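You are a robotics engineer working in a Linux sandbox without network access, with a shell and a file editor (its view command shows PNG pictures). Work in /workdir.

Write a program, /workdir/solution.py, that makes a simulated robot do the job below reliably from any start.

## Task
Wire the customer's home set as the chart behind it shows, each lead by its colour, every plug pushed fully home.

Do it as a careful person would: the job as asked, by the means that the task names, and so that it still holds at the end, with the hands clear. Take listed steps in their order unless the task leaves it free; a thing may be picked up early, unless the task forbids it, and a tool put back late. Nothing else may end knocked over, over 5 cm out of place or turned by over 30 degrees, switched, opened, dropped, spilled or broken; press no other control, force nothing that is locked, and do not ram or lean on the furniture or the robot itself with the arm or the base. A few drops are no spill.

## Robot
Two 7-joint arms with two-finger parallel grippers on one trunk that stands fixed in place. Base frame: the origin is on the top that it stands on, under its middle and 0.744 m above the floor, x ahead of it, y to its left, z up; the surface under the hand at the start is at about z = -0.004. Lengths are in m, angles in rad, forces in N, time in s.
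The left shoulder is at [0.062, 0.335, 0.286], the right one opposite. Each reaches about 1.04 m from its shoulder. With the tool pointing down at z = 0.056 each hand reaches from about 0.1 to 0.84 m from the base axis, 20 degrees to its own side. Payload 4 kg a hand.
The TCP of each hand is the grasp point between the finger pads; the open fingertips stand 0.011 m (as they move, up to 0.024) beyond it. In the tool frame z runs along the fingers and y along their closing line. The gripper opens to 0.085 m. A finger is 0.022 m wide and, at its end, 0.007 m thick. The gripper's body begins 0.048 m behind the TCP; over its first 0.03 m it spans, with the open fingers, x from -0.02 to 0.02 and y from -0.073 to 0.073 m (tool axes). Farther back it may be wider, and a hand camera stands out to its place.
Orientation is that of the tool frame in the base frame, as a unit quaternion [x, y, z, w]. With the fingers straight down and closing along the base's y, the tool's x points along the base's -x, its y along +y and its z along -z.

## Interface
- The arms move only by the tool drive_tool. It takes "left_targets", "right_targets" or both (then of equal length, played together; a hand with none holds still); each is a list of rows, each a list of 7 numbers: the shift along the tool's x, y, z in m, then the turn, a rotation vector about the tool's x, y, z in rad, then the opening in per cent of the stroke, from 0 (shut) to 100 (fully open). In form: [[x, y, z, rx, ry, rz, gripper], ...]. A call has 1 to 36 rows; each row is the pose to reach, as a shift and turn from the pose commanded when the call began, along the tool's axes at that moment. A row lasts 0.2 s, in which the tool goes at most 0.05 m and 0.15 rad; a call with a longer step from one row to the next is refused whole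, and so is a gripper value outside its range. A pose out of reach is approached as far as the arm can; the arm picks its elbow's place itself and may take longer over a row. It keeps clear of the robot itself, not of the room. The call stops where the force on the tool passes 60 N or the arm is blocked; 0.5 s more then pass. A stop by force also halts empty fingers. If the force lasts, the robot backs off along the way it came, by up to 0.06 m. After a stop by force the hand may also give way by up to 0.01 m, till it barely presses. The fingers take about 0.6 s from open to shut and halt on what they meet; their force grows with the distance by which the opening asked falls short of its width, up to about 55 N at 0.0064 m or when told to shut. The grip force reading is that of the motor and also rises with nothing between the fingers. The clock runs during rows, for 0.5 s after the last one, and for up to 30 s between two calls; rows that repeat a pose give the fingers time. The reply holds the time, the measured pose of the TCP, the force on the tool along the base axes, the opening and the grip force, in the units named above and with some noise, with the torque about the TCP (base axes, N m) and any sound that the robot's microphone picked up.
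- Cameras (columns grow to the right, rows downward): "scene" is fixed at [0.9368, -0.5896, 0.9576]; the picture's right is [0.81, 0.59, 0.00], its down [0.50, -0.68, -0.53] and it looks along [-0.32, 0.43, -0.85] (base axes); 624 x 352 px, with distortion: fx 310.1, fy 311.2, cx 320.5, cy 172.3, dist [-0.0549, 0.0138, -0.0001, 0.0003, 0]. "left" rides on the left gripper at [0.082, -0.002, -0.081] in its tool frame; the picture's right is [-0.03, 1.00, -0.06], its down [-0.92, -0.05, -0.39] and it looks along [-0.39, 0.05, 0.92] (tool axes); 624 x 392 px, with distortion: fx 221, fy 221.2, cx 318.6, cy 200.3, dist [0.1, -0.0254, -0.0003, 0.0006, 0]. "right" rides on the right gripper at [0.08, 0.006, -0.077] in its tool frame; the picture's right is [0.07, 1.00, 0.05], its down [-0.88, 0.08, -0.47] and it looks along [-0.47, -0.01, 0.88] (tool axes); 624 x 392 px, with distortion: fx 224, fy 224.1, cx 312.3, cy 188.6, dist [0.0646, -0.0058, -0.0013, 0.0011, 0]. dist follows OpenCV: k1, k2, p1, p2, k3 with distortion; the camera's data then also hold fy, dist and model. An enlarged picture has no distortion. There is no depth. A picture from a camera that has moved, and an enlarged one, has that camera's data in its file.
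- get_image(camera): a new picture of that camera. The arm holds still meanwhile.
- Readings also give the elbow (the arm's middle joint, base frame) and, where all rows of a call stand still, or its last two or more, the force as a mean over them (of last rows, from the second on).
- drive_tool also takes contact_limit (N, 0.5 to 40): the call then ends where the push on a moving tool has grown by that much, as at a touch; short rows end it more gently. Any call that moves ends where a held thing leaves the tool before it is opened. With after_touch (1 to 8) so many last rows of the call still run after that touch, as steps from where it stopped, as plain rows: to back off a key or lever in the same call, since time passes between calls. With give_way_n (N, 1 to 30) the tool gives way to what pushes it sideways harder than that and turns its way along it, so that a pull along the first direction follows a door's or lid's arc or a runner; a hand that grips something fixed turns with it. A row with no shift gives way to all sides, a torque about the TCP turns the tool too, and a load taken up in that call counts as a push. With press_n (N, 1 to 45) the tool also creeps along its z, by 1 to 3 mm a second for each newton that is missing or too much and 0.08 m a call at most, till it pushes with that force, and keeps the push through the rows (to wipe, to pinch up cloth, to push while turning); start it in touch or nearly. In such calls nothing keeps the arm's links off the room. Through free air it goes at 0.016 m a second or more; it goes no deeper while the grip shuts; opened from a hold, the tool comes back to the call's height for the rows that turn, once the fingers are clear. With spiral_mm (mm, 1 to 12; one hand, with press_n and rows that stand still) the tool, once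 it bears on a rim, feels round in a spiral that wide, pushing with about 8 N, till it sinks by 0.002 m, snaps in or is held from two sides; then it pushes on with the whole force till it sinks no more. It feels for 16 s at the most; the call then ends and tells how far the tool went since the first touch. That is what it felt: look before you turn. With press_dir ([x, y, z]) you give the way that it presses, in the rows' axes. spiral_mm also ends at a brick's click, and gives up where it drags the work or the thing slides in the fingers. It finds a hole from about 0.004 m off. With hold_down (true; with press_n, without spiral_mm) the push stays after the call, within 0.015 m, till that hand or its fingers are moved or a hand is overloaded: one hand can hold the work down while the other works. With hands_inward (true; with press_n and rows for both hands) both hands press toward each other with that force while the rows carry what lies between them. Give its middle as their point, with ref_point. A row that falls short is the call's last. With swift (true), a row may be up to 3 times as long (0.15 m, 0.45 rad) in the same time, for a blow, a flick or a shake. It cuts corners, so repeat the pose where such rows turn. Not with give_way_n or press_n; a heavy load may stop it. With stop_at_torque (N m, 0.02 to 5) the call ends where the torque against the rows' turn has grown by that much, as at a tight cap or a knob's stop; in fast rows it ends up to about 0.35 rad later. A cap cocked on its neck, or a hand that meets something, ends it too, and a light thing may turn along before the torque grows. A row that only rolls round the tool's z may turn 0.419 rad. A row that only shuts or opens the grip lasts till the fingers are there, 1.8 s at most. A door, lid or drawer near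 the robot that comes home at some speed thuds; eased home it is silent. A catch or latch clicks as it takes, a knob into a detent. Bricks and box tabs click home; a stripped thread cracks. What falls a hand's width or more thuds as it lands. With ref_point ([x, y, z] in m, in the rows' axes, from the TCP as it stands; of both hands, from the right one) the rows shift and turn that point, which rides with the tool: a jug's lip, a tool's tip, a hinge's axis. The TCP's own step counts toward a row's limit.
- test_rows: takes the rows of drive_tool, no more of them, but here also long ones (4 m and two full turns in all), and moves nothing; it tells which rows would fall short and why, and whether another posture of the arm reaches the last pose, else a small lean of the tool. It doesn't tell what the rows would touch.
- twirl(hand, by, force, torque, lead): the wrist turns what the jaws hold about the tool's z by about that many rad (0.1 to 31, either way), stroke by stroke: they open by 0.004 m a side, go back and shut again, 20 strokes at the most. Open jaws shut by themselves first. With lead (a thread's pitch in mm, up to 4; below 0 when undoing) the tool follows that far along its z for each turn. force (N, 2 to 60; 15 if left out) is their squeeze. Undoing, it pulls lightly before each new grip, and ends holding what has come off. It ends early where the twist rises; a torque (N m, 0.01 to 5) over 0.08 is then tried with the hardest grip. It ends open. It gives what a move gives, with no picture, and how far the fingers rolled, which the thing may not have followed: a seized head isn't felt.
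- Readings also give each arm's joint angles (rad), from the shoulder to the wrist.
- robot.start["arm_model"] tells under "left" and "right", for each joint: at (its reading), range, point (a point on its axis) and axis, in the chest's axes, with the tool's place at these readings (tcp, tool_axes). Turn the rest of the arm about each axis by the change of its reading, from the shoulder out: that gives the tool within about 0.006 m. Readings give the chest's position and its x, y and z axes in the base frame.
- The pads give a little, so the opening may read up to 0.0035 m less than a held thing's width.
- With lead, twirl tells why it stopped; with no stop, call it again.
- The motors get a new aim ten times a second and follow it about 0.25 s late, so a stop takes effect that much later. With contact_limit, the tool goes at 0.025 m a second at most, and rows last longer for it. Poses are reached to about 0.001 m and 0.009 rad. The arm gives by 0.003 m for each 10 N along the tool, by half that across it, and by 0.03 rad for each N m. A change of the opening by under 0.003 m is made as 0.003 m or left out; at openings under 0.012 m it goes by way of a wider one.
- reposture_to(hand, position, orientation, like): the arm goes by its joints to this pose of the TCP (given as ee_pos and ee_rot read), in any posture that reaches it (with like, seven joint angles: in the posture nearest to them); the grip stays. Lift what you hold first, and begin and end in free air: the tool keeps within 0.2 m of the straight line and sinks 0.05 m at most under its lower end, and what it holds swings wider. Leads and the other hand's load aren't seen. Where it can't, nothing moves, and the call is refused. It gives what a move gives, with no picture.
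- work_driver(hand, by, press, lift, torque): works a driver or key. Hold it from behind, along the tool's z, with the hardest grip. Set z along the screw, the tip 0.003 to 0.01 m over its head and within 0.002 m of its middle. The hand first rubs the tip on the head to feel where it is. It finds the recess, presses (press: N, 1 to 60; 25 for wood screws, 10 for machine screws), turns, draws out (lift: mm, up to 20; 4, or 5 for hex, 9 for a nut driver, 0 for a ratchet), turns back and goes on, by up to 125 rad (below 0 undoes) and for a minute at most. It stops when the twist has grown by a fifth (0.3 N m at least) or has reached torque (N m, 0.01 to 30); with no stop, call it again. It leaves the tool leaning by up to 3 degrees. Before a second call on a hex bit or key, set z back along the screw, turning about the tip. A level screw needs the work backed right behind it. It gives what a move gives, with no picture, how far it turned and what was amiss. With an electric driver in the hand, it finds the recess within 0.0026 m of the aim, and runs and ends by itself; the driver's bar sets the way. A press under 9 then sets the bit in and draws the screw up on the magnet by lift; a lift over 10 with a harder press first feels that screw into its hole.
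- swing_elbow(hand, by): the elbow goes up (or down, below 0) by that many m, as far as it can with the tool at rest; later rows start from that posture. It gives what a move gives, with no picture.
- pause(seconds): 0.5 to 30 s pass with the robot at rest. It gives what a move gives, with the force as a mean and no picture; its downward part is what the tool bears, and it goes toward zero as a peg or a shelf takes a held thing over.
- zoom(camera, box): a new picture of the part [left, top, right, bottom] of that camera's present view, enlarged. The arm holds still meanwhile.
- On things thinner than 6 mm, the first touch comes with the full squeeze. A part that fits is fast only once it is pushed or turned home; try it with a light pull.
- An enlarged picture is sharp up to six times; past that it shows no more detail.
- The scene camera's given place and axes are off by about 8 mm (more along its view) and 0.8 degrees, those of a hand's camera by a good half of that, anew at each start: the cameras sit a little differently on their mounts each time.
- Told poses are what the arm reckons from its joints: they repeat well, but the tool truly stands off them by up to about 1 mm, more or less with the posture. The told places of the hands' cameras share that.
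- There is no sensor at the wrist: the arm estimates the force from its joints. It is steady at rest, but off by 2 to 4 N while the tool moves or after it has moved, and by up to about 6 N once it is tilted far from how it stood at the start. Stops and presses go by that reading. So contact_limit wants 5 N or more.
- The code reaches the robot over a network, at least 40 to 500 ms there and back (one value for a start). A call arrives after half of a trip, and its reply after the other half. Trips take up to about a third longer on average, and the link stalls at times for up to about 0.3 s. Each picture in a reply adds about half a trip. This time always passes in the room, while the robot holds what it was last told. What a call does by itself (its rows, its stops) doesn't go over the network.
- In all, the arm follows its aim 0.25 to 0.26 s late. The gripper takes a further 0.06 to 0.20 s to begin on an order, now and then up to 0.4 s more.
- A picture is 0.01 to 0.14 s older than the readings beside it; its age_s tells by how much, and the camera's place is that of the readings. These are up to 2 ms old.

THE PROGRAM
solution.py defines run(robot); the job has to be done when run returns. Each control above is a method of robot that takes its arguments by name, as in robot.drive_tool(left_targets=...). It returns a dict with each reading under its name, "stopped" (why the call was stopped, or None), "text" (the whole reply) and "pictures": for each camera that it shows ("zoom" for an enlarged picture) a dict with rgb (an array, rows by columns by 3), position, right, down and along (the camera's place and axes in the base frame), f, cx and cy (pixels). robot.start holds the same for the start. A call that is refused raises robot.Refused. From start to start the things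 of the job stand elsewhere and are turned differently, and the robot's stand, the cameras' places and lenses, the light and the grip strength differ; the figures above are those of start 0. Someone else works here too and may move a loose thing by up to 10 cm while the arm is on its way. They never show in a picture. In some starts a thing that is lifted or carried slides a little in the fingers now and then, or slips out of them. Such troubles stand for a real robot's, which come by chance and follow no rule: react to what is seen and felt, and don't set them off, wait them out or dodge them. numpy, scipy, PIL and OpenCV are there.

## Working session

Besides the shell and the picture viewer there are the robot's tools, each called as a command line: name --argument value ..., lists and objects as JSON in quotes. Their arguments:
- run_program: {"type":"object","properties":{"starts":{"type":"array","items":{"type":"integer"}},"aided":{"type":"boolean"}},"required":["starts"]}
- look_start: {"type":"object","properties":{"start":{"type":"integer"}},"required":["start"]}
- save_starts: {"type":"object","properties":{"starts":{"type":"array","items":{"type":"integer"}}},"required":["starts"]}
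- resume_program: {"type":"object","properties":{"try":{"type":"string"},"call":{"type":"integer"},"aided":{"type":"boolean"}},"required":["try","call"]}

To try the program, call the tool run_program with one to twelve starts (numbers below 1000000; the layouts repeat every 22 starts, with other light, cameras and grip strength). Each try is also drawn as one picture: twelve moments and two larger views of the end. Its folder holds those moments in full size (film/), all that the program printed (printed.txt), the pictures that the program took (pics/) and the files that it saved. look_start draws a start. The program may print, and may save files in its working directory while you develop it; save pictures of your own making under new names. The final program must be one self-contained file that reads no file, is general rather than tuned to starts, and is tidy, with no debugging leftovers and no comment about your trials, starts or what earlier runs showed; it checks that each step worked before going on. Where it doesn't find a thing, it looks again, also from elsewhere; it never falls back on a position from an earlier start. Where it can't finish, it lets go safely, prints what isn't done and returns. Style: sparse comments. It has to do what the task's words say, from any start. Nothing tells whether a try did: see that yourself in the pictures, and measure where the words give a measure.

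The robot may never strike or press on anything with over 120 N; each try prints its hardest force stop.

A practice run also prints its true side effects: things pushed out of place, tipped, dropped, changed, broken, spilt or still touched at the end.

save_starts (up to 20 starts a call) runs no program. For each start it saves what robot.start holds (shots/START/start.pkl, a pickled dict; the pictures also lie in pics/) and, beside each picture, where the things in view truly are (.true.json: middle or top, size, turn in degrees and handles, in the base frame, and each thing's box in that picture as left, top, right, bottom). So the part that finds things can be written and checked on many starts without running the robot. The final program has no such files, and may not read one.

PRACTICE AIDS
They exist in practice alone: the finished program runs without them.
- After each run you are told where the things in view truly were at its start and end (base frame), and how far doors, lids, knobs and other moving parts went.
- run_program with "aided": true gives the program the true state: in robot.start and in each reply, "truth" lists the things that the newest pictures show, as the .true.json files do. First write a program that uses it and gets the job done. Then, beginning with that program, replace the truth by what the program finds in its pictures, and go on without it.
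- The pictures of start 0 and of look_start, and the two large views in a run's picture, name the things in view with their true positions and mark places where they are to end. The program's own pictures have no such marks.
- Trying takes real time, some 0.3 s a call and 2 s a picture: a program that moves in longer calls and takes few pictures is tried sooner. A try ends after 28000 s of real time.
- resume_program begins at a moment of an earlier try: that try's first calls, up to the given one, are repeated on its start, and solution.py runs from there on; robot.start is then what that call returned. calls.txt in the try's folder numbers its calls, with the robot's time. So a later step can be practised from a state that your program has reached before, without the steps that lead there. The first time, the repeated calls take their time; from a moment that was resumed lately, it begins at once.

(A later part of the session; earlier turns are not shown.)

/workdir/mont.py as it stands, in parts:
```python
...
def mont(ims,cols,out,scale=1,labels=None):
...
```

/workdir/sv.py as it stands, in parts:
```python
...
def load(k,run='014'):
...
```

```bash
cd /workdir && cat src/c_arm.py src/d_wall.py
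```

```text
# Arms

UPPER_ARM, FOREARM, HAND = 0.4207, 0.3144, 0.3095
JOINT_LOW = np.array([-2.95, -2.1, -2.95, 0.25, -2.95, 0.18, -2.98])
JOINT_HIGH = np.array([2.95, 2.1, 2.95, 2.45, 2.95, 2.0, 2.98])
# Upper arm, forearm and wrist as bent tubes: share of the length, outward bend, radius.
LINK_SHAPES = [((0.5, 0.58, 0.68, 0.8, 1), (0, 0.012, 0.025, 0.028, 0.026), (0.046, 0.046, 0.046, 0.044, 0.046)),
               ((0, 0.4, 0.7, 1), (-0.026, -0.022, 0, 0), (0.045, 0.042, 0.038, 0.045)),
               ((0, 1), (0, 0), (0.06, 0.06))]
ARM_MARGIN = 0.003


class Arm:
    """One arm, with a model of its links to keep them off the partition it reaches over."""

    def __init__(self, robot, name, readings):
        self.robot, self.name, self.readings = robot, name, readings
        self.side = 1 if name == "left" else -1
        self.shoulder = np.array([0.06, 0.33 * self.side, 0.2855])
        self.signs = np.array([-self.side, 1, self.side, 1, self.side, 1, self.side])
        self.mount = np.zeros(6)
        self.opening = 0.085
        self.wall = None

    def read(self, what):
        return np.array(self.readings[f"{self.name}_{what}"], float)

    @property
    def pose(self):
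        return pose_of(self.read("ee_pos"), Rotation.from_quat(self.read("ee_rot")).as_matrix())

    def links(self, joints):
        offsets = {1: [0, 0.0117 * self.side, 0], 2: [0, -0.0127 * self.side, UPPER_ARM],
                   4: [0, 0, FOREARM], 6: [0, 0, HAND]}
        frame = np.tile(np.eye(3), (len(joints), 1, 1))
        points, hinges = [np.tile(self.shoulder, (len(joints), 1))], []
        for k, axis in enumerate((2, 1, 2, 1, 2, 1, 2)):
            hinges.append(frame[:, :, axis])
            frame = frame @ turn(joints[:, k, None] * np.eye(3)[axis])
            points.append(points[-1] + frame @ np.array(offsets.get(k, [0.0, 0.0, 0.0])))
        return np.stack(points, 1), np.stack(hinges, 1), frame * [-1, -1, 1]

    def room(self, joints):
        """Gap between the links and the partition; negative for angles out of range."""
        points, hinges, _ = self.links(joints)
        outward = hinges[:, 3] * self.side
        ends = [(points[:, 2], points[:, 3] + 0.0127 * outward),
                (points[:, 3], points[:, 5]), (points[:, 5], points[:, 7])]
        gaps = []
        for (a, b), (share, bend, radius) in zip(ends, LINK_SHAPES):
            bend, radius = (np.interp(np.linspace(0, 1, 32), share, v)[:, None] for v in (bend, radius))
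            balls = np.linspace(a, b, 32) + bend[..., None] * outward
            gaps.append((self.wall.distance(balls) - radius).min(0))
        in_range = ((joints > JOINT_LOW) & (joints < JOINT_HIGH)).all(1)
        return np.where(in_range, np.min(gaps, 0), -1.0)

    def follow(self, joints, poses):
        """Where the joints go on a short way to these poses, and the room that is left there."""
        goal = axes_of(poses)
        for _ in range(3):
            points, hinges, frame = self.links(joints)
            twist = Rotation.from_matrix(goal @ frame.swapaxes(1, 2)).as_rotvec()
            error = np.c_[poses[..., :3] - points[:, 7], twist]
            motion = np.concatenate([np.cross(hinges, points[:, 7:] - points[:, :7]), hinges], 2)
            gram = motion.swapaxes(1, 2) @ motion + 1e-5 * np.eye(6)
            joints = joints + (motion @ np.linalg.solve(gram, error[..., None]))[..., 0]
        return joints, np.where(np.abs(error).max(1) < 0.002, self.room(joints), -1.0)

    def postures(self, poses):
        """For each pose a fan of elbow-up postures, and their room."""
        swivel = np.tile(np.linspace(-1.05, 1.05, 15), len(poses))[:, None]
        poses = np.repeat(poses, 15, 0)
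        goal = axes_of(poses)
        wrist = poses[:, :3] - HAND * goal[:, :, 2] - self.shoulder
        span, line = np.linalg.norm(wrist, axis=1, keepdims=True), unit(wrist)
        along = np.minimum((UPPER_ARM ** 2 - FOREARM ** 2 + span ** 2) / (2 * span), 0.42)
        above = unit(UP - line * line[:, 2:])
        out = np.cos(swivel) * above + np.sin(swivel) * np.cross(line, above)
        elbow = along * line + np.sqrt(UPPER_ARM ** 2 - along ** 2) * out
        frame, joints = np.tile(np.eye(3), (len(poses), 1, 1)), []
        for link in (elbow, wrist - elbow, goal[:, :, 2]):
            x, y, z = np.einsum("nji,nj->in", frame, link)
            joints += [np.arctan2(y, x), np.arctan2(np.hypot(x, y), z)]
            frame = frame @ Rotation.from_euler("ZY", np.transpose(joints[-2:])).as_matrix()
        x, y, _ = np.einsum("nji,nj->in", frame, -goal[:, :, 0])
        joints, room = self.follow(np.transpose(joints + [np.arctan2(y, x)]), poses)
        return joints.reshape(-1, 15, 7), room.reshape(-1, 15)

    def slack(self, poses):
        """Room to spare at each pose in the best posture; positive where it can be reached."""
        return self.postures(np.array(poses))[1].max(1) - ARM_MARGIN - 0.001

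    def rows(self, path):
        here, axes = self.pose[:3], axes_of(self.pose)
        path = np.array(path)
        twist = Rotation.from_matrix(axes.T @ axes_of(path)).as_rotvec()
        opening = np.full(len(path), np.clip(self.opening / 0.085 * 100, 0, 100))
        return {f"{self.name}_targets": np.c_[(path[:, :3] - here) @ axes, twist, opening].tolist()}

    def drive(self, path, **options):
        """Plays a path; returns why it was stopped, if it was."""
        for first in range(0, len(path), 24):
            self.readings.update(self.robot.drive_tool(**self.rows(path[first:first + 24]), **options))
            if self.readings["stopped"]:
                break
        return self.readings["stopped"]

    def move(self, *poses, pace=1.0, **options):
        return self.drive(steps([self.pose, *poses, poses[-1]], pace), **options)

    def grip(self, opening):
        self.opening = opening
        self.drive([self.pose] * 3)
        return float(self.read("grip_width"))

    def travel(self, *poses, then=(), pace=1.0):
        """Goes through the poses, swinging the elbow first if they or those to follow need it."""
        path = steps([self.pose, *poses], pace)
        ahead = steps([poses[-1], *then])
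        while path:
            now = self.read("joint angles") * self.signs
            fan = np.vstack([now, self.postures(self.pose[None])[0][0]])
            swing = np.min([self.room(joints) for joints in np.linspace(now, fan, 6)], 0)
            margin = min(ARM_MARGIN, max(swing[0], 0.0) - 0.0005)
            joints, rooms = fan, []
            for pose in path + ahead:
                joints, room = self.follow(joints, pose)
                rooms.append(room)
            clear = np.cumprod(np.array(rooms) > margin, 0).sum(0)
            clear[1:] *= swing[1:] > margin
            worth = clear + np.clip(np.min(rooms, 0), 0, 0.012) - 0.001 * np.abs(fan - now).max(1)
            worth[0] += 0.004
            best = int(np.argmax(worth))
            if clear[best] == 0:
                raise Trouble(f"the {self.name} arm cannot get there over the partition")
            if best:
                self.reposture(self.pose, fan[best])
            leg, path = path[:clear[best]], path[clear[best]:]
            if self.drive(leg + leg[-1:]):
                raise Trouble(f"the {self.name} arm was stopped: {self.readings['stopped']}")

    def reposture(self, pose, joints):
        self.readings.update(self.robot.reposture_to(
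            hand=self.name, position=pose[:3].tolist(), like=(joints * self.signs).tolist(),
            orientation=Rotation.from_matrix(axes_of(pose)).as_quat().tolist()))

    def look(self, at=None, across=None):
        """A picture of the whole view, or of about `across` metres around a point."""
        first = self.robot.start["pictures"][self.name]
        height, width = first["rgb"].shape[:2]
        middle, size = np.zeros(2), width
        if at is not None:
            at = axes_of(self.pose).T @ (at - self.pose[:3])
            at = Rotation.from_quat(self.robot.start[f"{self.name}_ee_rot"]).apply(at)
            at += self.robot.start[f"{self.name}_ee_pos"]
            lens = View(first, self.mount)
            flat = (lens.project(at) - lens.centre) / lens.f
            middle = lens.centre + lens.f * flat * (1 + first.get("dist", [0])[0] * flat @ flat)
            size = np.clip(across * lens.f / abs((at - lens.eye) @ lens.axes[:, 2]), 104, width)
        size = np.array([size, size * (height - 4) / width]).astype(int)
        corner = np.clip(middle - size / 2, 0, [width, height] - size).astype(int)
        reply = self.robot.zoom(camera=self.name, box=[*corner.tolist(), *(corner + size).tolist()])
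        return View(reply["pictures"]["zoom"], self.mount, self.pose, self.read("grip_width"))


def move_both(arms, poses):
    for arm, pose in zip(arms, poses):
        pose[5] = arm.pose[5] + wrap(pose[5] - arm.pose[5])
    count = max(len(steps([arm.pose, pose])) for arm, pose in zip(arms, poses))
    rows = {}
    for arm, pose in zip(arms, poses):
        rows.update(arm.rows([*np.linspace(arm.pose, pose, count + 1)[1:], pose]))
    arms[0].readings.update(arms[0].robot.drive_tool(**rows))
    if arms[0].readings["stopped"]:
        raise Trouble(f"the arms were stopped: {arms[0].readings['stopped']}")


# The partition and its chart

WALL_CAP = 0.005


class Wall:
    """The partition, found from the points on its chart and the edges of its top."""

    def __init__(self, cloud, views):
        self.heading = 0.0
        for step, count in ((0.02, 20), (0.003, 8)):
            trials = self.heading + step * np.arange(-count, count + 1)
            sharpness = [sum((self.edges(view, heading)[1] ** 2).sum() for view in views)
                         for heading in trials]
            self.heading = trials[0] + step * peak(sharpness)
        self.normal, self.along = level(self.heading), level(self.heading + np.pi / 2)
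        depth = cloud @ self.normal
        raised = (cloud[:, 2] > 0.1) & (cloud[:, 2] < 0.4) & (depth > 0.15) & (depth < 0.6)
        near = (np.abs(depth - np.arange(0.15, 0.6, 0.002)[:, None]) < 0.005) & raised
        chart = cloud[near[near.sum(1).argmax()]]
        if len(chart) < 12:
            raise Trouble("the partition with the chart was not found")
        depths = np.median(chart @ self.normal) + np.arange(-0.04, 0.006, 0.0005)
        heights = np.arange(0.36, 0.45, 0.0005)[:, None]
        front, back = 0, 0
        for view in views:
            angles, edges = self.edges(view, self.heading)
            seen = np.arctan2(view.eye @ self.normal - depths, view.eye[2] - heights)
            front = front + np.interp(seen, angles, edges.mean(1))
            back = back + np.interp(seen, angles, np.abs(edges).max(1))
        row, column = np.unravel_index(np.argmax(front[:, 64:]), front[:, 64:].shape)
        row = min(row + round(WALL_CAP / 0.0005), len(heights) - 1)
        self.origin, self.top = depths[64 + column] * self.normal, heights[row, 0]
        self.thickness = depths[64 + column] - depths[np.argmax(back[row, :column + 36])]
        self.chart = chart

    @staticmethod
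    def edges(view, heading):
        """Strength of the level edges that run square to a heading, by their angle from plumb."""
        angles = np.arange(-0.2, 1.4, 0.003)
        rays = view.eye - np.sin(angles)[:, None] * level(heading) - np.cos(angles)[:, None] * UP
        fan = rays[:, None] + np.linspace(-1.2, 1.2, 120)[:, None] * level(heading + np.pi / 2)
        slope = ndimage.gaussian_filter1d(np.log(view.sample(fan) + 10), 1.2, 0, order=1)
        return angles, np.nan_to_num(np.clip(slope, -0.05, 0.05)).sum(1)

    def point(self, out, along, z):
        return self.origin + out * self.normal + along * self.along + z * UP

    def out(self, points):
        return (points - self.origin) @ self.normal

    def distance(self, points):
        aside = np.maximum(np.abs(self.out(points) + self.thickness / 2) - self.thickness / 2, 0)
        return np.hypot(aside, np.maximum(points[..., 2] - self.top, 0))
```

```bash
cd /workdir && cat src/e_socket.py src/f_plug.py
```

```text
# Sockets

SOCKET_HEIGHT, DEVICE_HEIGHT = 0.033, 0.062
SOCKET_SIZES = {"square": (0.013, 0.0093), "round": (0.0057, 0.0057), "flat": (0.015, 0.005)}


@dataclass(eq=False)
class Socket:
    shape: str
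    centre: np.ndarray
    colour: str = ""
    filled: bool = False


def socket_blobs(view, middle, heading):
    """Dark blobs of a socket's shape on the upright plane through a point: (shape, place)."""
    pixel = 0.00025
    plane = grid(middle, UP, np.arange(-0.03, 0.03, pixel),
                 level(heading + np.pi / 2), np.arange(-0.1, 0.1, pixel))
    grey = np.nan_to_num(view.sample(plane, view.unhidden()).mean(2))
    hits = []
    for threshold in range(12, 240, 4):
        count, labels, stats, centres = cv2.connectedComponentsWithStats(np.uint8(grey < threshold))
        for i in np.flatnonzero((stats[:, 4] > 300) & (stats[:, 4] < 3000)):
            size = np.sqrt(12 * np.var(np.nonzero(labels == i), axis=1))[::-1]
            for shape, wanted in SOCKET_SIZES.items():
                if np.abs(size * pixel - wanted).max() < 0.0012 and stats[i, 4] > 0.95 * size.prod():
                    hits.append((shape, centres[i]))
    blobs = []
    while hits:
        same = [np.linalg.norm(centre - hits[0][1]) < 12 for _, centre in hits]
        column, row = pixel * np.median([centre for _, centre in itertools.compress(hits, same)], 0)
        if sum(same) >= 2:
            blobs.append((hits[0][0], plane[0, 0] + row * UP + column * level(heading + np.pi / 2)))
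        hits = list(itertools.compress(hits, np.logical_not(same)))
    return blobs


def locate_sockets(sightings, wall, table):
    """Crosses the rays to the blobs; keeps what stands at a socket's height, in the row's order."""
    rays = []
    for view, shape, place in sightings:
        ray = unit(place - view.eye)
        place = view.eye + ray * (table + SOCKET_HEIGHT - view.eye[2]) / ray[2]
        rays.append((view, shape, place, np.eye(3) - np.outer(ray, ray)))
    sockets = []
    while rays:
        same = [r[1] == rays[0][1] and np.linalg.norm(r[2] - rays[0][2]) < 0.008 for r in rays]
        views, shapes, _, across = zip(*itertools.compress(rays, same))
        rays = list(itertools.compress(rays, np.logical_not(same)))
        if np.linalg.eigvalsh(sum(across))[0] > 0.01:
            centre = np.linalg.solve(sum(across), sum(m @ v.eye for m, v in zip(across, views)))
            if abs(centre[2] - table - SOCKET_HEIGHT) < 0.008:
                sockets.append(Socket(shapes[0], centre))
    return sorted(sockets, key=lambda socket: socket.centre @ wall.along)


class Bench:
    """The table in front of the row of devices."""

    def __init__(self, wall, table, sockets):
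        centres = np.array([socket.centre for socket in sockets])
        self.sockets, self.table = sockets, table
        self.heading, self.normal, self.along = wall.heading, wall.normal, wall.along
        self.origin = wall.point(np.median(wall.out(centres)), centres[0] @ wall.along, 0)
        self.length = (centres[-1] - centres[0]) @ wall.along

    def point(self, out, along, height=0.0):
        return self.origin + out * self.normal + along * self.along + (self.table + height) * UP

    def local(self, points):
        """Distance from the devices' fronts, from the first socket along the row, and height."""
        offset = points - self.origin
        return offset @ self.normal, offset @ self.along, points[..., 2] - self.table

    def holds(self, points):
        out, along, _ = self.local(points)
        return (out > 0) & (out < 0.29) & (along > -0.2) & (along < self.length + 0.22)

    def seated(self, socket):
        return Plug(socket.colour, np.r_[socket.centre, self.heading, 0, 0, 1])

    def plugged(self):
        return [self.seated(socket) for socket in self.sockets if socket.filled]


# Plugs. A plug's origin is the middle of its body's front; its x runs back towards the cable.

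@dataclass(frozen=True)
class Kind:
    socket: str
    body: tuple
    nose: tuple
    boot: float = 0.009

    def parts(self):
        """Point clouds whose hulls are the body, the boot and the nose."""
        ring = np.array([(0, np.cos(a), np.sin(a)) for a in (np.arange(16) + 0.5) * np.pi / 8])

        def section(x, width, height, rounding):
            rounding = width / 2 if self.socket == "round" else rounding
            return [x, 0, 0] + ring * rounding + np.sign(ring) * ([0, width / 2, height / 2] - np.r_[rounding])

        (length, width, height), (reach, *nose), cut = self.body, self.nose, 0.0009
        body = [section(x, width - less, height - less, 0.0012)
                for x, less in ((0, 2 * cut), (cut, 0), (length - cut, 0), (length, 2 * cut))]
        boot = [section(length + x, d, d, d / 2) for x, d in ((0, 0.0085), (self.boot, 0.0055))]
        tip = [section(x, nose[0] - less, nose[1] - less, 0.0002)
               for x, less in ((0, 0), (0.002 - reach, 0), (-reach, 0.003))]
        return np.vstack(body), np.vstack(boot), np.vstack(tip)


NETWORK = Kind("square", (0.0275, 0.0143, 0.0123), (0.0115, 0.0117, 0.008))
KINDS = {"black": Kind("round", (0.0275, 0.0115, 0.0115), (0.009, 0.005, 0.005)),
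         "white": Kind("flat", (0.025, 0.02, 0.011), (0.009, 0.014, 0.0045)),
         "green": NETWORK, "blue": NETWORK, "red": NETWORK, "yellow": NETWORK}


@dataclass(eq=False)
class Plug:
    colour: str
    state: np.ndarray  # x, y, z, heading, pitch, roll, scale
    score: float = 0.0

    @property
    def kind(self):
        return KINDS[self.colour]

    @property
    def heading(self):
        return wrap(self.state[3])

    @property
    def axes(self):
        return Rotation.from_euler("ZYX", self.state[3:6]).as_matrix()

    @property
    def middle(self):
        return self.place([self.kind.body[0] / 2, 0, 0])

    def place(self, points):
        return self.state[:3] + self.state[6] * np.asarray(points) @ self.axes.T

    def mask(self, view, grow=0.0):
        mask = np.zeros(view.rgb.shape[:2], np.uint8)
        for part in self.kind.parts():
            outline = cv2.convexHull(np.int32(np.round(view.project(self.place(part)))))
            cv2.fillConvexPoly(mask, outline, 1)
        pixels = int(grow * view.f / np.linalg.norm(self.middle - view.eye))
        return cv2.dilate(mask, cv2.getStructuringElement(cv2.MORPH_ELLIPSE, (2 * pixels + 1,) * 2)) > 0


def over(values, limit, softness):
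    return np.clip((values - limit) / softness + 0.5, 0, 1)


def tint(difference):
    """Lightness, hue in degrees and strength of a difference of log colours."""
    red, green, blue = np.moveaxis(difference, -1, 0)
    a, b = (red - green) / np.sqrt(2), (red + green - 2 * blue) / np.sqrt(6)
    return (red + green + blue) / 3, np.degrees(np.arctan2(b, a)), np.hypot(a, b)


def colour_maps(view, bench):
    """For each lead's colour, how much each pixel shows it, judged against the table nearby."""
    if view.colours is None:
        height, width = view.rgb.shape[:2]
        rays = view.sights(np.dstack(np.meshgrid(np.arange(width), np.arange(height)))) @ view.axes.T
        depth = (view.eye[2] - bench.table) / np.maximum(-rays[..., 2:], 1e-3)
        hidden = view.hand_mask()
        bare = bench.holds(view.eye + rays * depth) & ~hidden
        bare = bare if bare.sum() > 500 else ~hidden
        table = np.where(bare[..., None], view.rgb, np.median(view.rgb[bare], 0)).astype(np.uint8)
        shrink = min(31 * np.median(depth) / (0.08 * view.f), 1.0)
        table = cv2.resize(table, None, fx=shrink, fy=shrink, interpolation=cv2.INTER_NEAREST)
        table = cv2.medianBlur(cv2.copyMakeBorder(table, *[15] * 4, cv2.BORDER_REFLECT), 31)
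        table = cv2.resize(np.float32(table[15:-15, 15:-15]), (width, height))
        smooth = cv2.GaussianBlur(np.float32(view.rgb), (0, 0), 0.7)
        light, hue, strength = tint(np.log((smooth + 10) / (table + 10)))
        vivid, warm = strength + 0.25 * np.minimum(light, 0), strength * np.cos(np.radians(hue - 35))

        def band(low, high, least):
            return over(hue, low, 6) * over(high, hue, 6) * over(vivid, least, least / 2)

        maps = {"red": band(-10, 59, 0.34), "green": band(89, 175, 0.13), "blue": band(-150, -80, 0.14),
                "yellow": band(55, 89, 0.1 + 0.3 * np.abs(np.clip(light, -0.3, 0.6)))}
        plain = np.clip(1 - sum(maps.values()), 0, 1)
        maps["black"] = plain * over(2 * warm - light, 0.75, 0.3) * over(-light, 0.25, 0.2)
        maps["white"] = plain * over(warm + 0.4 * light, 0.085, 0.06) * over(light, -0.2, 0.2)
        view.colours = {colour: np.float32(np.where(hidden, np.nan, maps[colour])) for colour in COLOURS}
    return view.colours


def plug_template(kind, heading, pixel):
    offsets = pixel * np.mgrid[-24:25, -24:25]
    x = offsets[0] * np.cos(heading) + offsets[1] * np.sin(heading)
    y = np.abs(offsets[1] * np.cos(heading) - offsets[0] * np.sin(heading))
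    end, side = kind.body[0] / 2, kind.body[1] / 2
    zones = [(0.8, -end, end, -1, side), (0.2, end, end + 0.016, -1, 0.002),
             (-0.3, end + 0.002, end + 0.014, 0.005, side + 0.004),
             (-0.3, -end - 0.02, -end - 0.001, -1, 0.004), (-0.25, -end, end, side + 0.002, side + 0.007)]
    template = 0
    for weight, x0, x1, y0, y1 in zones:
        zone = over(x, x0, pixel) * over(x1, x, pixel) * over(y, y0, pixel) * over(y1, y, pixel)
        template = template + weight * zone / zone.sum()
    return np.float32(template)


def find_plugs(view, bench, colour):
    """The loose plugs of a colour that a picture shows, best first."""
    kind, pixel = KINDS[colour], 0.0015
    shown = colour_maps(view, bench)[colour].copy()
    for plug in bench.plugged():
        shown[plug.mask(view, 0.003)] = 0
    plan = grid(bench.point(0, bench.local(view.eye)[1], 0.006), bench.normal,
                np.arange(-0.015, 0.31, pixel), bench.along, np.arange(-0.3, 0.3, pixel))
    shown = np.nan_to_num(view.sample(plan, shown)) * (bench.local(plan)[0] > -0.003)
    if shown.sum() < 80:
        return []
    headings = np.radians(np.arange(-180, 180, 10))
    scores = np.array([cv2.filter2D(shown, -1, plug_template(kind, heading, pixel),
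                                    borderType=cv2.BORDER_CONSTANT) for heading in headings])
    scores *= bench.holds(plan)
    peaks = np.argwhere((scores == ndimage.maximum_filter(scores, (7, 5, 5), mode="wrap")) & (scores > 0.45))
    guesses = []
    for k, row, column in sorted(peaks, key=lambda at: -scores[tuple(at)])[:8]:
        heading = bench.heading + headings[k]
        front = plan[row, column] - level(heading) * kind.body[0] / 2
        state = np.r_[front[:2], bench.table + kind.body[2] / 2, heading, 0, 0, 1]
        guesses.append(fit_plug(Plug(colour, state), [view], bench, LYING))
    return distinct(guesses)


def distinct(plugs):
    kept = []
    for plug in sorted(plugs, key=lambda plug: -plug.score):
        if plug.score > LEAST_SCORE and all(np.linalg.norm(plug.middle - other.middle) > 0.0105
                                            for other in kept):
            kept.append(plug)
    return kept


def outline(plug, view):
    """Points on a plug's outline in its own axes, their normals in the picture, and their part."""
    parts = plug.kind.parts()
    pixels = [np.float32(view.project(plug.place(part))) for part in parts]
    rims = [cv2.convexHull(p, returnPoints=False)[:, 0] for p in pixels]
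    from_behind = (view.eye - plug.state[:3]) @ plug.axes[:, 0] > -0.01
    spacing = max(0.0009 * view.f / np.linalg.norm(plug.middle - view.eye), 1.0)
    found = []
    for number, covers in enumerate(([1] if from_behind else [1, 2], [0], [0])):
        loop = np.r_[rims[number], rims[number][0]]
        sides = np.diff(pixels[number][loop], axis=0)
        run = np.r_[0, np.cumsum(np.linalg.norm(sides, axis=1))]
        at = np.arange(0, run[-1], spacing)
        points = np.transpose([np.interp(at, run, c) for c in parts[number][loop].T])
        normals = unit(sides)[np.searchsorted(run, at, "right") - 1, ::-1] * [1, -1]
        seen = np.ones(len(at), bool)
        for other in covers:
            rim = pixels[other][rims[other]]
            outward = unit(np.roll(rim, -1, 0) - rim)[:, ::-1] * [1, -1]
            beyond = view.project(plug.place(points)) @ outward.T - (rim * outward).sum(1)
            seen &= beyond.max(1) > spacing
        found.append((points[seen], normals[seen], np.full(seen.sum(), number)))
    return [np.concatenate(column) for column in zip(*found)]


def edge_evidence(plug, view, bench, offsets):
    """How much the picture looks like the plug's edge at these offsets from its outline."""
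    points, normals, part = outline(plug, view)
    pixels = view.project(plug.place(points))
    per_metre = view.f / ((plug.middle - view.eye) @ view.axes[:, 2])
    lines = np.float32(pixels[:, None] + normals[:, None] * offsets[:, None] * per_metre)
    shown, rgb = (cv2.remap(image, lines, None, cv2.INTER_LINEAR, borderValue=(np.nan,) * 4)
                  for image in (colour_maps(view, bench)[plug.colour], view.unhidden()))

    def step(values, blur):
        sigma = max(blur, 0.8 / per_metre) / (offsets[1] - offsets[0])
        slope = ndimage.gaussian_filter1d(values, sigma, 1, order=1, mode="nearest", truncate=2.5)
        return np.nan_to_num(2.5 * sigma * slope)

    contrast = np.linalg.norm(step(np.sqrt(rgb / 255), 0.00015), axis=2)
    contrast /= contrast + 0.06
    falls = np.clip(-step(shown, 0.0004), -0.3, 1)
    evidence = np.where(part[:, None] < 2, contrast * (0.6 + falls), 0.8 * contrast)
    nudged = [view.project(Plug(plug.colour, plug.state + d).place(points)) for d in 1e-5 * np.eye(7)]
    motion = ((nudged - pixels) * normals).sum(2).T / (1e-5 * per_metre)
    seen = np.isfinite(shown[:, len(offsets) // 2])
    return evidence[seen], motion[seen]


LYING = (0.01, 0.01, 0.0002, 0.3, 0.01, 0.01, 0.02)
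ANYHOW = (0.01, 0.01, 0.002, 0.3, 0.08, 0.15, 0.03)
LEAST_SCORE = 0.2


def fit_plug(plug, views, bench, leeway, reach=0.004):
    """Moves a plug's model onto its outline in the pictures, and scores the match."""
    start, plug = plug.state, Plug(plug.colour, plug.state.copy())
    stiffness = np.diag(1 / np.square(leeway))
    for spread in np.geomspace(reach / 2, 0.00025, 6):
        offsets = np.arange(-1, 1.01, 0.04) * (0.001 + 2 * spread)
        evidence, motion = map(np.vstack, zip(*(edge_evidence(plug, v, bench, offsets) for v in views)))
        if len(evidence) < 10:
            return plug
        change = np.zeros(7)
        for _ in range(6):
            near = np.exp(-0.5 * ((offsets - (motion @ change)[:, None]) / spread) ** 2)
            votes = evidence ** 4 * near / (near.sum(1, keepdims=True) + 1e-9)
            total = votes.sum(1) + 1e-12
            weights = total / (total + 0.02) / (0.0006 + spread) ** 2
            pull = motion.T @ (weights * (votes @ offsets) / total) + stiffness @ (start - plug.state)
            change = np.linalg.solve(motion.T * weights @ motion + stiffness, pull)
        plug.state += change
    length, width, _ = plug.kind.body
    inside = plug.place(grid(0, np.eye(3)[0], np.linspace(0.1, 0.9, 12) * length,
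                             np.eye(3)[1], np.linspace(-0.38, 0.38, 6) * width))
    filled = np.array([view.sample(inside, colour_maps(view, bench)[plug.colour]) for view in views])
    plug.score = (evidence * near).max(1).mean() * np.nansum(filled) / max(np.isfinite(filled).sum(), 36)
    return plug
```

```bash
cd /workdir && cat dev_collect.py devlog.py lg.py sv.py t13.py fake.py mont.py
```

```text
ARM_MARGIN = 0.012
def run(robot):
    readings = dict(robot.start)
    arms = [Arm(robot, n, readings) for n in ("left", "right")]
    move_both(arms, [hand_pose([*a.pose[:2], max(0.425, a.pose[2])], a.pose[5]) for a in arms])
    move_both(arms, [hand_pose([*a.pose[:2], 0.5], a.pose[5], t, 0.0) for a, t in zip(arms, (0.35, 0.21))])
    class No:
        def distance(s, p): return p[..., 0] * 0 + 1
    Y = {"left": 0.15, "right": -0.37}
    for a in arms:
        a.wall = No(); pose = hand_pose([0.44, Y[a.name], 0.49], 0, 0.25)
        a.reposture(pose, a.postures(pose[None])[0][0, 6])
    V = {a.name: [a.look()] for a in arms}
    for x, dy, z, heading, tilt in [(0.40, 0.03, 0.48, -0.7, 0.2), (0.48, 0.05, 0.47, -1.35, 0.15), (0.58, 0.02, 0.45, -1.0, 0.25), (0.57, 0, 0.45, 0, 0.2),
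                                    (0.58, -0.02, 0.45, 1.0, 0.25), (0.5, -0.04, 0.47, 1.4, 0.15)]:
        move_both(arms, [hand_pose([x, Y[a.name] + dy, z], heading, tilt, 0.0) for a in arms])
        for a in arms: V[a.name].append(a.look())
    clouds = []
    for a in arms:
        a.mount, c = calibrate(V[a.name]); clouds.append(c)
    cloud = np.vstack(clouds); wall = Wall(cloud, V["left"] + V["right"])
    for a in arms: a.wall = wall
    out = wall.out(cloud)
    table = np.median(cloud[(out > 0.27) & (out < 0.55) & (np.abs(cloud[:, 2]) < 0.04), 2]) - 0.003
    tops = cloud[(out > 0.12) & (out < 0.3) & (np.abs(cloud[:, 2] - table - 0.06) < 0.012)]
    mid = np.mean(np.percentile(tops @ wall.along, [1, 99]))
    def first(a, poses):
        return poses[int(np.argmax(a.slack(poses) > 0))]
    park = {a.name: hand_pose([0.52, 0.4 * a.side, 0.5], 0, 0.25) for a in arms}
    move_both(arms, [park[a.name] for a in arms])
    for a in arms:
        mine = lambda t: (wall.point(0.33, t, 0)[1] + 0.02) * a.side > 0
        seen = []
        for k, t in enumerate(sorted([t for t in mid + np.array([-0.3, -0.1, 0.1, 0.3]) if mine(t)] or [mid + 0.36], key=lambda t: -t * a.side)):
            pose = first(a, [hand_pose(wall.point(o, t, table + 0.25), wall.heading, tilt) for o in (0.34, 0.3, 0.26, 0.2) for tilt in (0.17, 0.3, 0.4)])
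            a.travel(*([hand_pose(wall.point(0.13, a.pose[:3] @ wall.along, 0.47), 0, 0.3)] if k == 0 else []), pose)
            a.look(); T = [o for o in robot.truth if o['name'].endswith('plug')]
            a.look(wall.point(0.39, t, table), 0.5); T += [o for o in robot.truth if o['name'].endswith('plug')]
            for o in T:
                c = np.array(o['centre']); d = c @ wall.along - t
                if o['centre'] not in seen and (abs(d) < 0.11 or (abs(t - mid) > 0.2 and d * (t - mid) > 0)):
                    seen.append(o['centre']); a.look(c, 0.13)
        for t in sorted([t for t in mid + np.arange(-0.405, 0.41, 0.09) if mine(t) or mine(t + 0.09 * a.side)], key=lambda t: t * a.side):
            a.travel(first(a, [hand_pose(wall.point(o, t, table + 0.115), wall.heading, tilt) for o in (0.335, 0.31, 0.29) for tilt in (0, 0.1, 0.2, 0.3)]))
            a.look(wall.point(0.245, t, table + 0.03), 0.26); a.look()
        a.travel(hand_pose(wall.point(0.26, a.pose[:3] @ wall.along - 0.05 * a.side, 0.3), 0, 0.35), hand_pose(wall.point(0.13, park[a.name][:3] @ wall.along, 0.47), 0, 0.3), park[a.name])


# ---- development wrapper
import pickle, traceback, json as _json
np.set_printoptions(precision=4, suppress=True, linewidth=200)
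class _Rec:
    def __init__(s, r):
        s.r = r; s.start = r.start; s.Refused = r.Refused; s.f = open('log.pkl', 'wb'); s.n = 0; s.truth = None
        s.save('start', {}, r.start)
    def save(s, name, kw, rep):
        rep = dict(rep); rep['pictures'] = {k: dict(p, rgb=cv2.imencode('.png', p['rgb'])[1].tobytes()) for k, p in rep.get('pictures', {}).items()}
        pickle.dump((name, kw, rep), s.f); s.f.flush(); s.truth = rep.get('truth')
    def __getattr__(s, name):
        def call(**kw):
            s.n += 1
            try: rep = getattr(s.r, name)(**kw)
            except s.Refused as e:
                s.save(name, kw, {'refused': str(e)}); raise
            s.save(name, kw, rep); return rep
        return call
_run = run
def run(robot):
    try: _run(_Rec(robot))
    except Exception as e: print('CRASH', repr(e), [(f.name, f.lineno) for f in traceback.extract_tb(e.__traceback__)[1:]])
import pickle,cv2,numpy as np,glob
def read(d):
    f=open(d+'/log.pkl','rb'); out=[]
    while True:
        try: n,kw,r=pickle.load(f)
        except Exception: return out
        for p in r.get('pictures',{}).values(): p['rgb']=cv2.imdecode(np.frombuffer(p['rgb'],np.uint8),1)
        out.append((n,kw,r))
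def extra(r): return [l for l in r.get('text','').split('\n') if not l.startswith(('left_','right_','clock','chest')) and 'joints allow' not in l]
import core,lg,pickle,os,numpy as np,warnings
warnings.simplefilter('ignore'); np.set_printoptions(precision=4,suppress=True,linewidth=200)
def load(k,run='014'):
    d=f'runs/{run}_start{k}'; L=lg.read(d); st=L[0][2]; V=[]
    for n,kw,r in L:
        if n!='zoom': st=r; continue
        h=kw['camera']; v=core.View(r['pictures']['zoom'],np.zeros(6)); v.arm=h; v.truth=r.get('truth'); v.st=st
        v.hand=v.pose=core.Arm(None,h,st).pose; v.opening=st[h+'_grip_width']; w=kw['box'][2]-kw['box'][0]; z=v.pose[2]
        v.kind='high' if z>0.4 else ('over' if w==624 else 'mid' if w>200 else 'plug') if z>0.2 else 'low' if w==624 else 'sock'; V.append(v)
    if not os.path.exists(d+'/cal.pkl'):
        pickle.dump({(h,a):core.calibrate([v for v in V if v.arm==h and v.kind in kinds]) for h in('left','right') for a,kinds in (('high',['high']),)},open(d+'/cal.pkl','wb'))
    C=pickle.load(open(d+'/cal.pkl','rb'))
    for v in V: v.remount(C[v.arm,'high'][0])
    X=np.vstack([C[h,'high'][1] for h in('left','right')])
    if not os.path.exists(d+'/wall.pkl'): pickle.dump(core.Wall(X,[v for v in V if v.kind=='high']),open(d+'/wall.pkl','wb'))
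    C['wall']=pickle.load(open(d+'/wall.pkl','rb')); C['cloud']=X
    C['table']=np.mean([o['centre'][2]-o['size'][1]/2 for o in L[0][2]['truth'] if 'plug' in o['name'] and o['tilt']>88])
    return V,C,L
def socks(V,C):
    w=C['wall']; T=C['table']
    S=[b[1] for v in V if v.kind=='sock' for b in core.socket_blobs(v,w.point(0.257,v.pose[:3]@w.along,T+0.032),w.heading)]
    tt=np.sort([s@w.along for s in S if abs(s[2]-T-0.033)<0.007]); return [w.point(0.2575,g.mean(),T+0.033) for g in np.split(tt,np.flatnonzero(np.diff(tt)>0.01)+1)]
def bench(k,V,C):
    f=f'runs/014_start{k}/s.pkl'
    if not os.path.exists(f): pickle.dump(socks(V,C),open(f,'wb'))
    return core.Bench(C['wall'],C['table'],[core.Socket('',c) for c in pickle.load(open(f,'rb'))])
import cv2
BGR=dict(black=(0,0,0),green=(0,200,0),blue=(255,0,0),red=(0,0,255),yellow=(0,255,255),white=(255,255,255))
def seg(v,b):
    m=core.colour_maps(v,b); return np.uint8(np.clip(128+sum(np.nan_to_num(m[c])[...,None]*(np.array(BGR[c])-128) for c in m),0,255))
def draw(v,plugs,im=None):
    im=v.rgb[...,::-1].copy() if im is None else im
    for p in plugs:
        for u in v.project(p.place(core.outline(p,v)[0])):
            if 0<=u[0]<623 and 0<=u[1]<387: im[int(round(u[1])),int(round(u[0]))]=(255,0,255)
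        cv2.putText(im,'%s%.2f'%(p.colour[:3],p.score),tuple(np.int32(v.project(p.middle))+[14,0]),0,0.4,(0,255,255))
    return im
from sv import *
from core import *
from mont import mont
import time,sys
ims=[]; R={c:[] for c in COLOURS}; bad=[]; t0=time.time(); n=0; WH={}
for k in range(11,22):
    V,C,L=load(k); b=bench(k,V,C); P={tuple(o['centre']):o for v in V for o in v.truth if 'plug' in o['name']}
    for i,v in enumerate(V):
        if v.kind!='mid': continue
        F=distinct([p for c in COLOURS for p in find_plugs(v,b,c)]); n+=1; used=[]; show=False
        for o in P.values():
            c=o['name'].split()[0]; u=v.project(np.array(o['centre']))
            m=[p for p in F if p.colour==c and np.linalg.norm((p.middle-o['centre'])[:2])<0.006 and abs(wrap(p.heading-np.radians(o['yaw']-90)))<0.3]; used+=m
            if not(25<u[0]<600 and 25<u[1]<360): continue
            if m: p=m[0]; R[c].append([p.score,*(1000*(p.middle-o['centre'])@p.axes)[:2],np.degrees(wrap(p.heading-np.radians(o['yaw']-90))),p.state[6]])
            else: print('miss',k,i,c); show=True
        for p in F:
            if p.colour=='white': R['white'].append([p.score,0,0,0,p.state[6]]); WH.setdefault(k,[]).append(p)
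            elif p not in used: print('false',k,i,p.colour,round(p.score,2)); show=True
        if show or (k in(11,14,18) and sum(p.colour=='white' for p in F)>1): ims+=[draw(v,F),seg(v,b)]
print((time.time()-t0)/n); np.set_printoptions(precision=2)
for c in R: print(c,len(R[c]),np.mean(R[c],0),np.std(R[c],0),np.sort(np.array(R[c])[:,0])[:6])
pickle.dump(WH,open('v/white.pkl','wb')); mont(ims[:12],4,'v/a.png',0.8)
# kinematic dry run with canned pictures
import pickle,numpy as np,solution as S
from scipy.spatial.transform import Rotation as R
class Fake:
    class Refused(Exception): pass
    def __init__(s,k):
        s.start=pickle.load(open(f'shots/{k}/start.pkl','rb')); s.st=dict(s.start); s.st.pop('pictures')
        L=pickle.load(open(f'runs/012_start{k}/log.pkl','rb')); s.P={h:[l for l in L if 'rgb' in l and l['hand']==h and l['box']][:7] for h in('left','right')}; s.i={'left':-1,'right':-1}
    def zoom(s,camera,box):
        assert 0<=box[0]<box[2]<=624 and 0<=box[1]<box[3]<=392
        s.i[camera]+=1; p=s.P[camera][s.i[camera]%7]; return {'pictures':{'zoom':p},'truth':p['truth']}
    def set(s,h,pose,q,a):
        s.st[h+'_ee_pos']=pose[:3]; s.st[h+'_ee_rot']=R.from_matrix(S.axes_of(pose)).as_quat(); s.st[h+'_joint angles']=q*a.signs
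    def arm(s,h):
        a=S.Arm(s,h,s.st); a.room=lambda j:np.ones(len(j)); return a
    def reposture_to(s,hand,position,orientation,like):
        a=s.arm(hand); print('rep',hand,np.round(position,3),np.round(like,2)); s.set(hand,S.pose_of(position,R.from_quat(orientation).as_matrix()),like*a.signs,a); return dict(s.st)
    def drive_tool(s,**kw):
        for h in('left','right'):
            if h+'_targets' in kw:
                rows=np.array(kw[h+'_targets']); assert len(rows)<=36
                d=np.diff(np.r_[np.zeros((1,7)),rows],axis=0); assert np.linalg.norm(d[:,:3],axis=1).max()<=0.05 and np.linalg.norm(d[:,3:6],axis=1).max()<=0.15
                a=s.arm(h); p0=a.pose; A=S.axes_of(p0); q=(a.read('joint angles')*a.signs)[None]
                for r in rows:
                    pose=S.pose_of(p0[:3]+A@r[:3],A@S.turn(r[3:6])); q,_=a.follow(q,pose)
                s.set(h,pose,q[0],a)
        return dict(s.st)
if __name__=='__main__':
    f=Fake(13)
    for h in('left','right'):
        a=f.arm(h); P,_,F=a.links((a.read('joint angles')*a.signs)[None]); print(P[0,7]-a.pose[:3],F[0].round(3).ravel())
    S.run(f)
import sys,cv2,numpy as np
def mont(ims,cols,out,scale=1,labels=None):
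    ims=[cv2.imread(i) if isinstance(i,str) else i for i in ims]
    if scale!=1: ims=[cv2.resize(i,None,fx=scale,fy=scale,interpolation=cv2.INTER_CUBIC if scale>1 else cv2.INTER_AREA) for i in ims]
    h=max(i.shape[0] for i in ims);w=max(i.shape[1] for i in ims)
    rows=(len(ims)+cols-1)//cols
    o=np.zeros((rows*h,cols*w,3),np.uint8)
    for k,i in enumerate(ims):
        r,c=divmod(k,cols);o[r*h:r*h+i.shape[0],c*w:c*w+i.shape[1]]=i
        if labels: cv2.putText(o,str(labels[k]),(c*w+4,r*h+16),0,0.5,(0,255,255),1)
    cv2.imwrite(out,o)
if __name__=='__main__':
    import os
    f=sys.argv[4:]
    mont(f,int(sys.argv[2]),sys.argv[1],float(sys.argv[3]),[os.path.basename(x) for x in f])
```

View /workdir/start0/pics/000_scene.png

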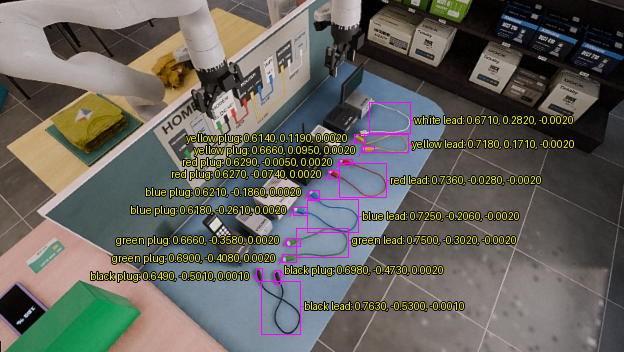

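```bash
cd /workdir && cat > t14.py <<'E'
from sv import *
from mont import mont
import sys
k=int(sys.argv[1]); V,C,L=load(k)
mont([v.rgb[...,::-1] for v in V if v.kind in sys.argv[2].split(',')],4,'v/a.png',0.75)
E
python3 t14.py 14 high,over; ls runs; cat dev_touch.py | head -50
```

```text
003_start13
004_start13
005_start20
006_start20
007_start20
008_start20
009_start20
010_start20
011_start20
012_start1
012_start11
012_start13
012_start2
012_start4
012_start7
013_start13
013_start20
014_start11
014_start12
014_start13
014_start14
014_start15
014_start16
014_start17
014_start18
014_start19
014_start20
014_start21
015_start15
015_start20
WALLS={0.773: (-0.1631900308430195, 0.3876441266569874, 0.3925, 0.018000000000000016), 0.917: (0.0590898120999336, 0.32079592198689183, 0.3955, 0.017500000000000016)}

def run(robot):
    readings = dict(robot.start); key = robot.start['truth'][0]['centre'][0]
    arms = [Arm(robot, n, readings) for n in ("left", "right")]
    wall = Wall.__new__(Wall); wall.heading, d, wall.top, wall.thickness = WALLS[key]
    wall.normal, wall.along = level(wall.heading), level(wall.heading + np.pi / 2); wall.origin = d * wall.normal
    move_both(arms, [hand_pose([*a.pose[:2], max(0.425, a.pose[2])], a.pose[5]) for a in arms])
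    move_both(arms, [hand_pose([*a.pose[:2], 0.5], a.pose[5], t, 0.0) for a, t in zip(arms, (0.35, 0.21))])
    park = {a.name: hand_pose([0.52, 0.4 * a.side, 0.5], 0, 0.25) for a in arms}
    for a in arms:
        a.wall = wall; a.reposture(park[a.name], a.postures(park[a.name][None])[0][0, 6])
    for a, az, sws in ([(arms[1], 0.08, (4, 6, 8, 9, 10, 11, 12)), (arms[0], -0.42, (2, 4, 6, 8))] if d < 0.35 else [(arms[1], 0.4, (3, 5, 6, 7, 9, 11)), (arms[0], -0.45, (2, 4, 6, 8, 10))]):
        P = np.array([hand_pose((a.shoulder + r * level(az)) * (1 - UP) + 0.1 * UP, az, 0.42) for r in np.arange(0.66, 0.9, 0.002)])
        P = P[wall.out(P[:, :3]) > 0.31]
        J, R = a.postures(P)
        a.travel(hand_pose(wall.point(0.15, a.pose[:3] @ wall.along, 0.47), 0, 0.3), shifted(P[0], 0.15 * UP))
        for j in sws:
            j = 12 - j if a.side < 0 else j
            i = int(np.argmax(R[:, j] < 0.012))
            home = shifted(P[0], 0.15 * UP); Jh, Rh = a.postures(home[None])
            if Rh[0, j] < 0.008: continue
            a.move(home); a.reposture(home, Jh[0, j])
            path = steps([home, P[i], P[-1]], 0.06); q = Jh[0, j][None]; rooms = []
            for p in path: q, r = a.follow(q, p); rooms.append(r[0])
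            rooms = np.array(rooms); last = 0
            for lim in np.arange(0.008, -0.022, -0.002):
                n = int(np.argmax(rooms < lim))
                if n <= last or rooms[n] < -0.5: continue
                a.drive(path[last:n:8] + [path[n]] * 2); last = n
                if readings['stopped'] or 'leant' in readings['text']: break
            a.drive(path[:last][::-8] + [home])
        a.move(home); a.travel(hand_pose(wall.point(0.15, park[a.name][:3] @ wall.along, 0.47), 0, 0.3), park[a.name])
```

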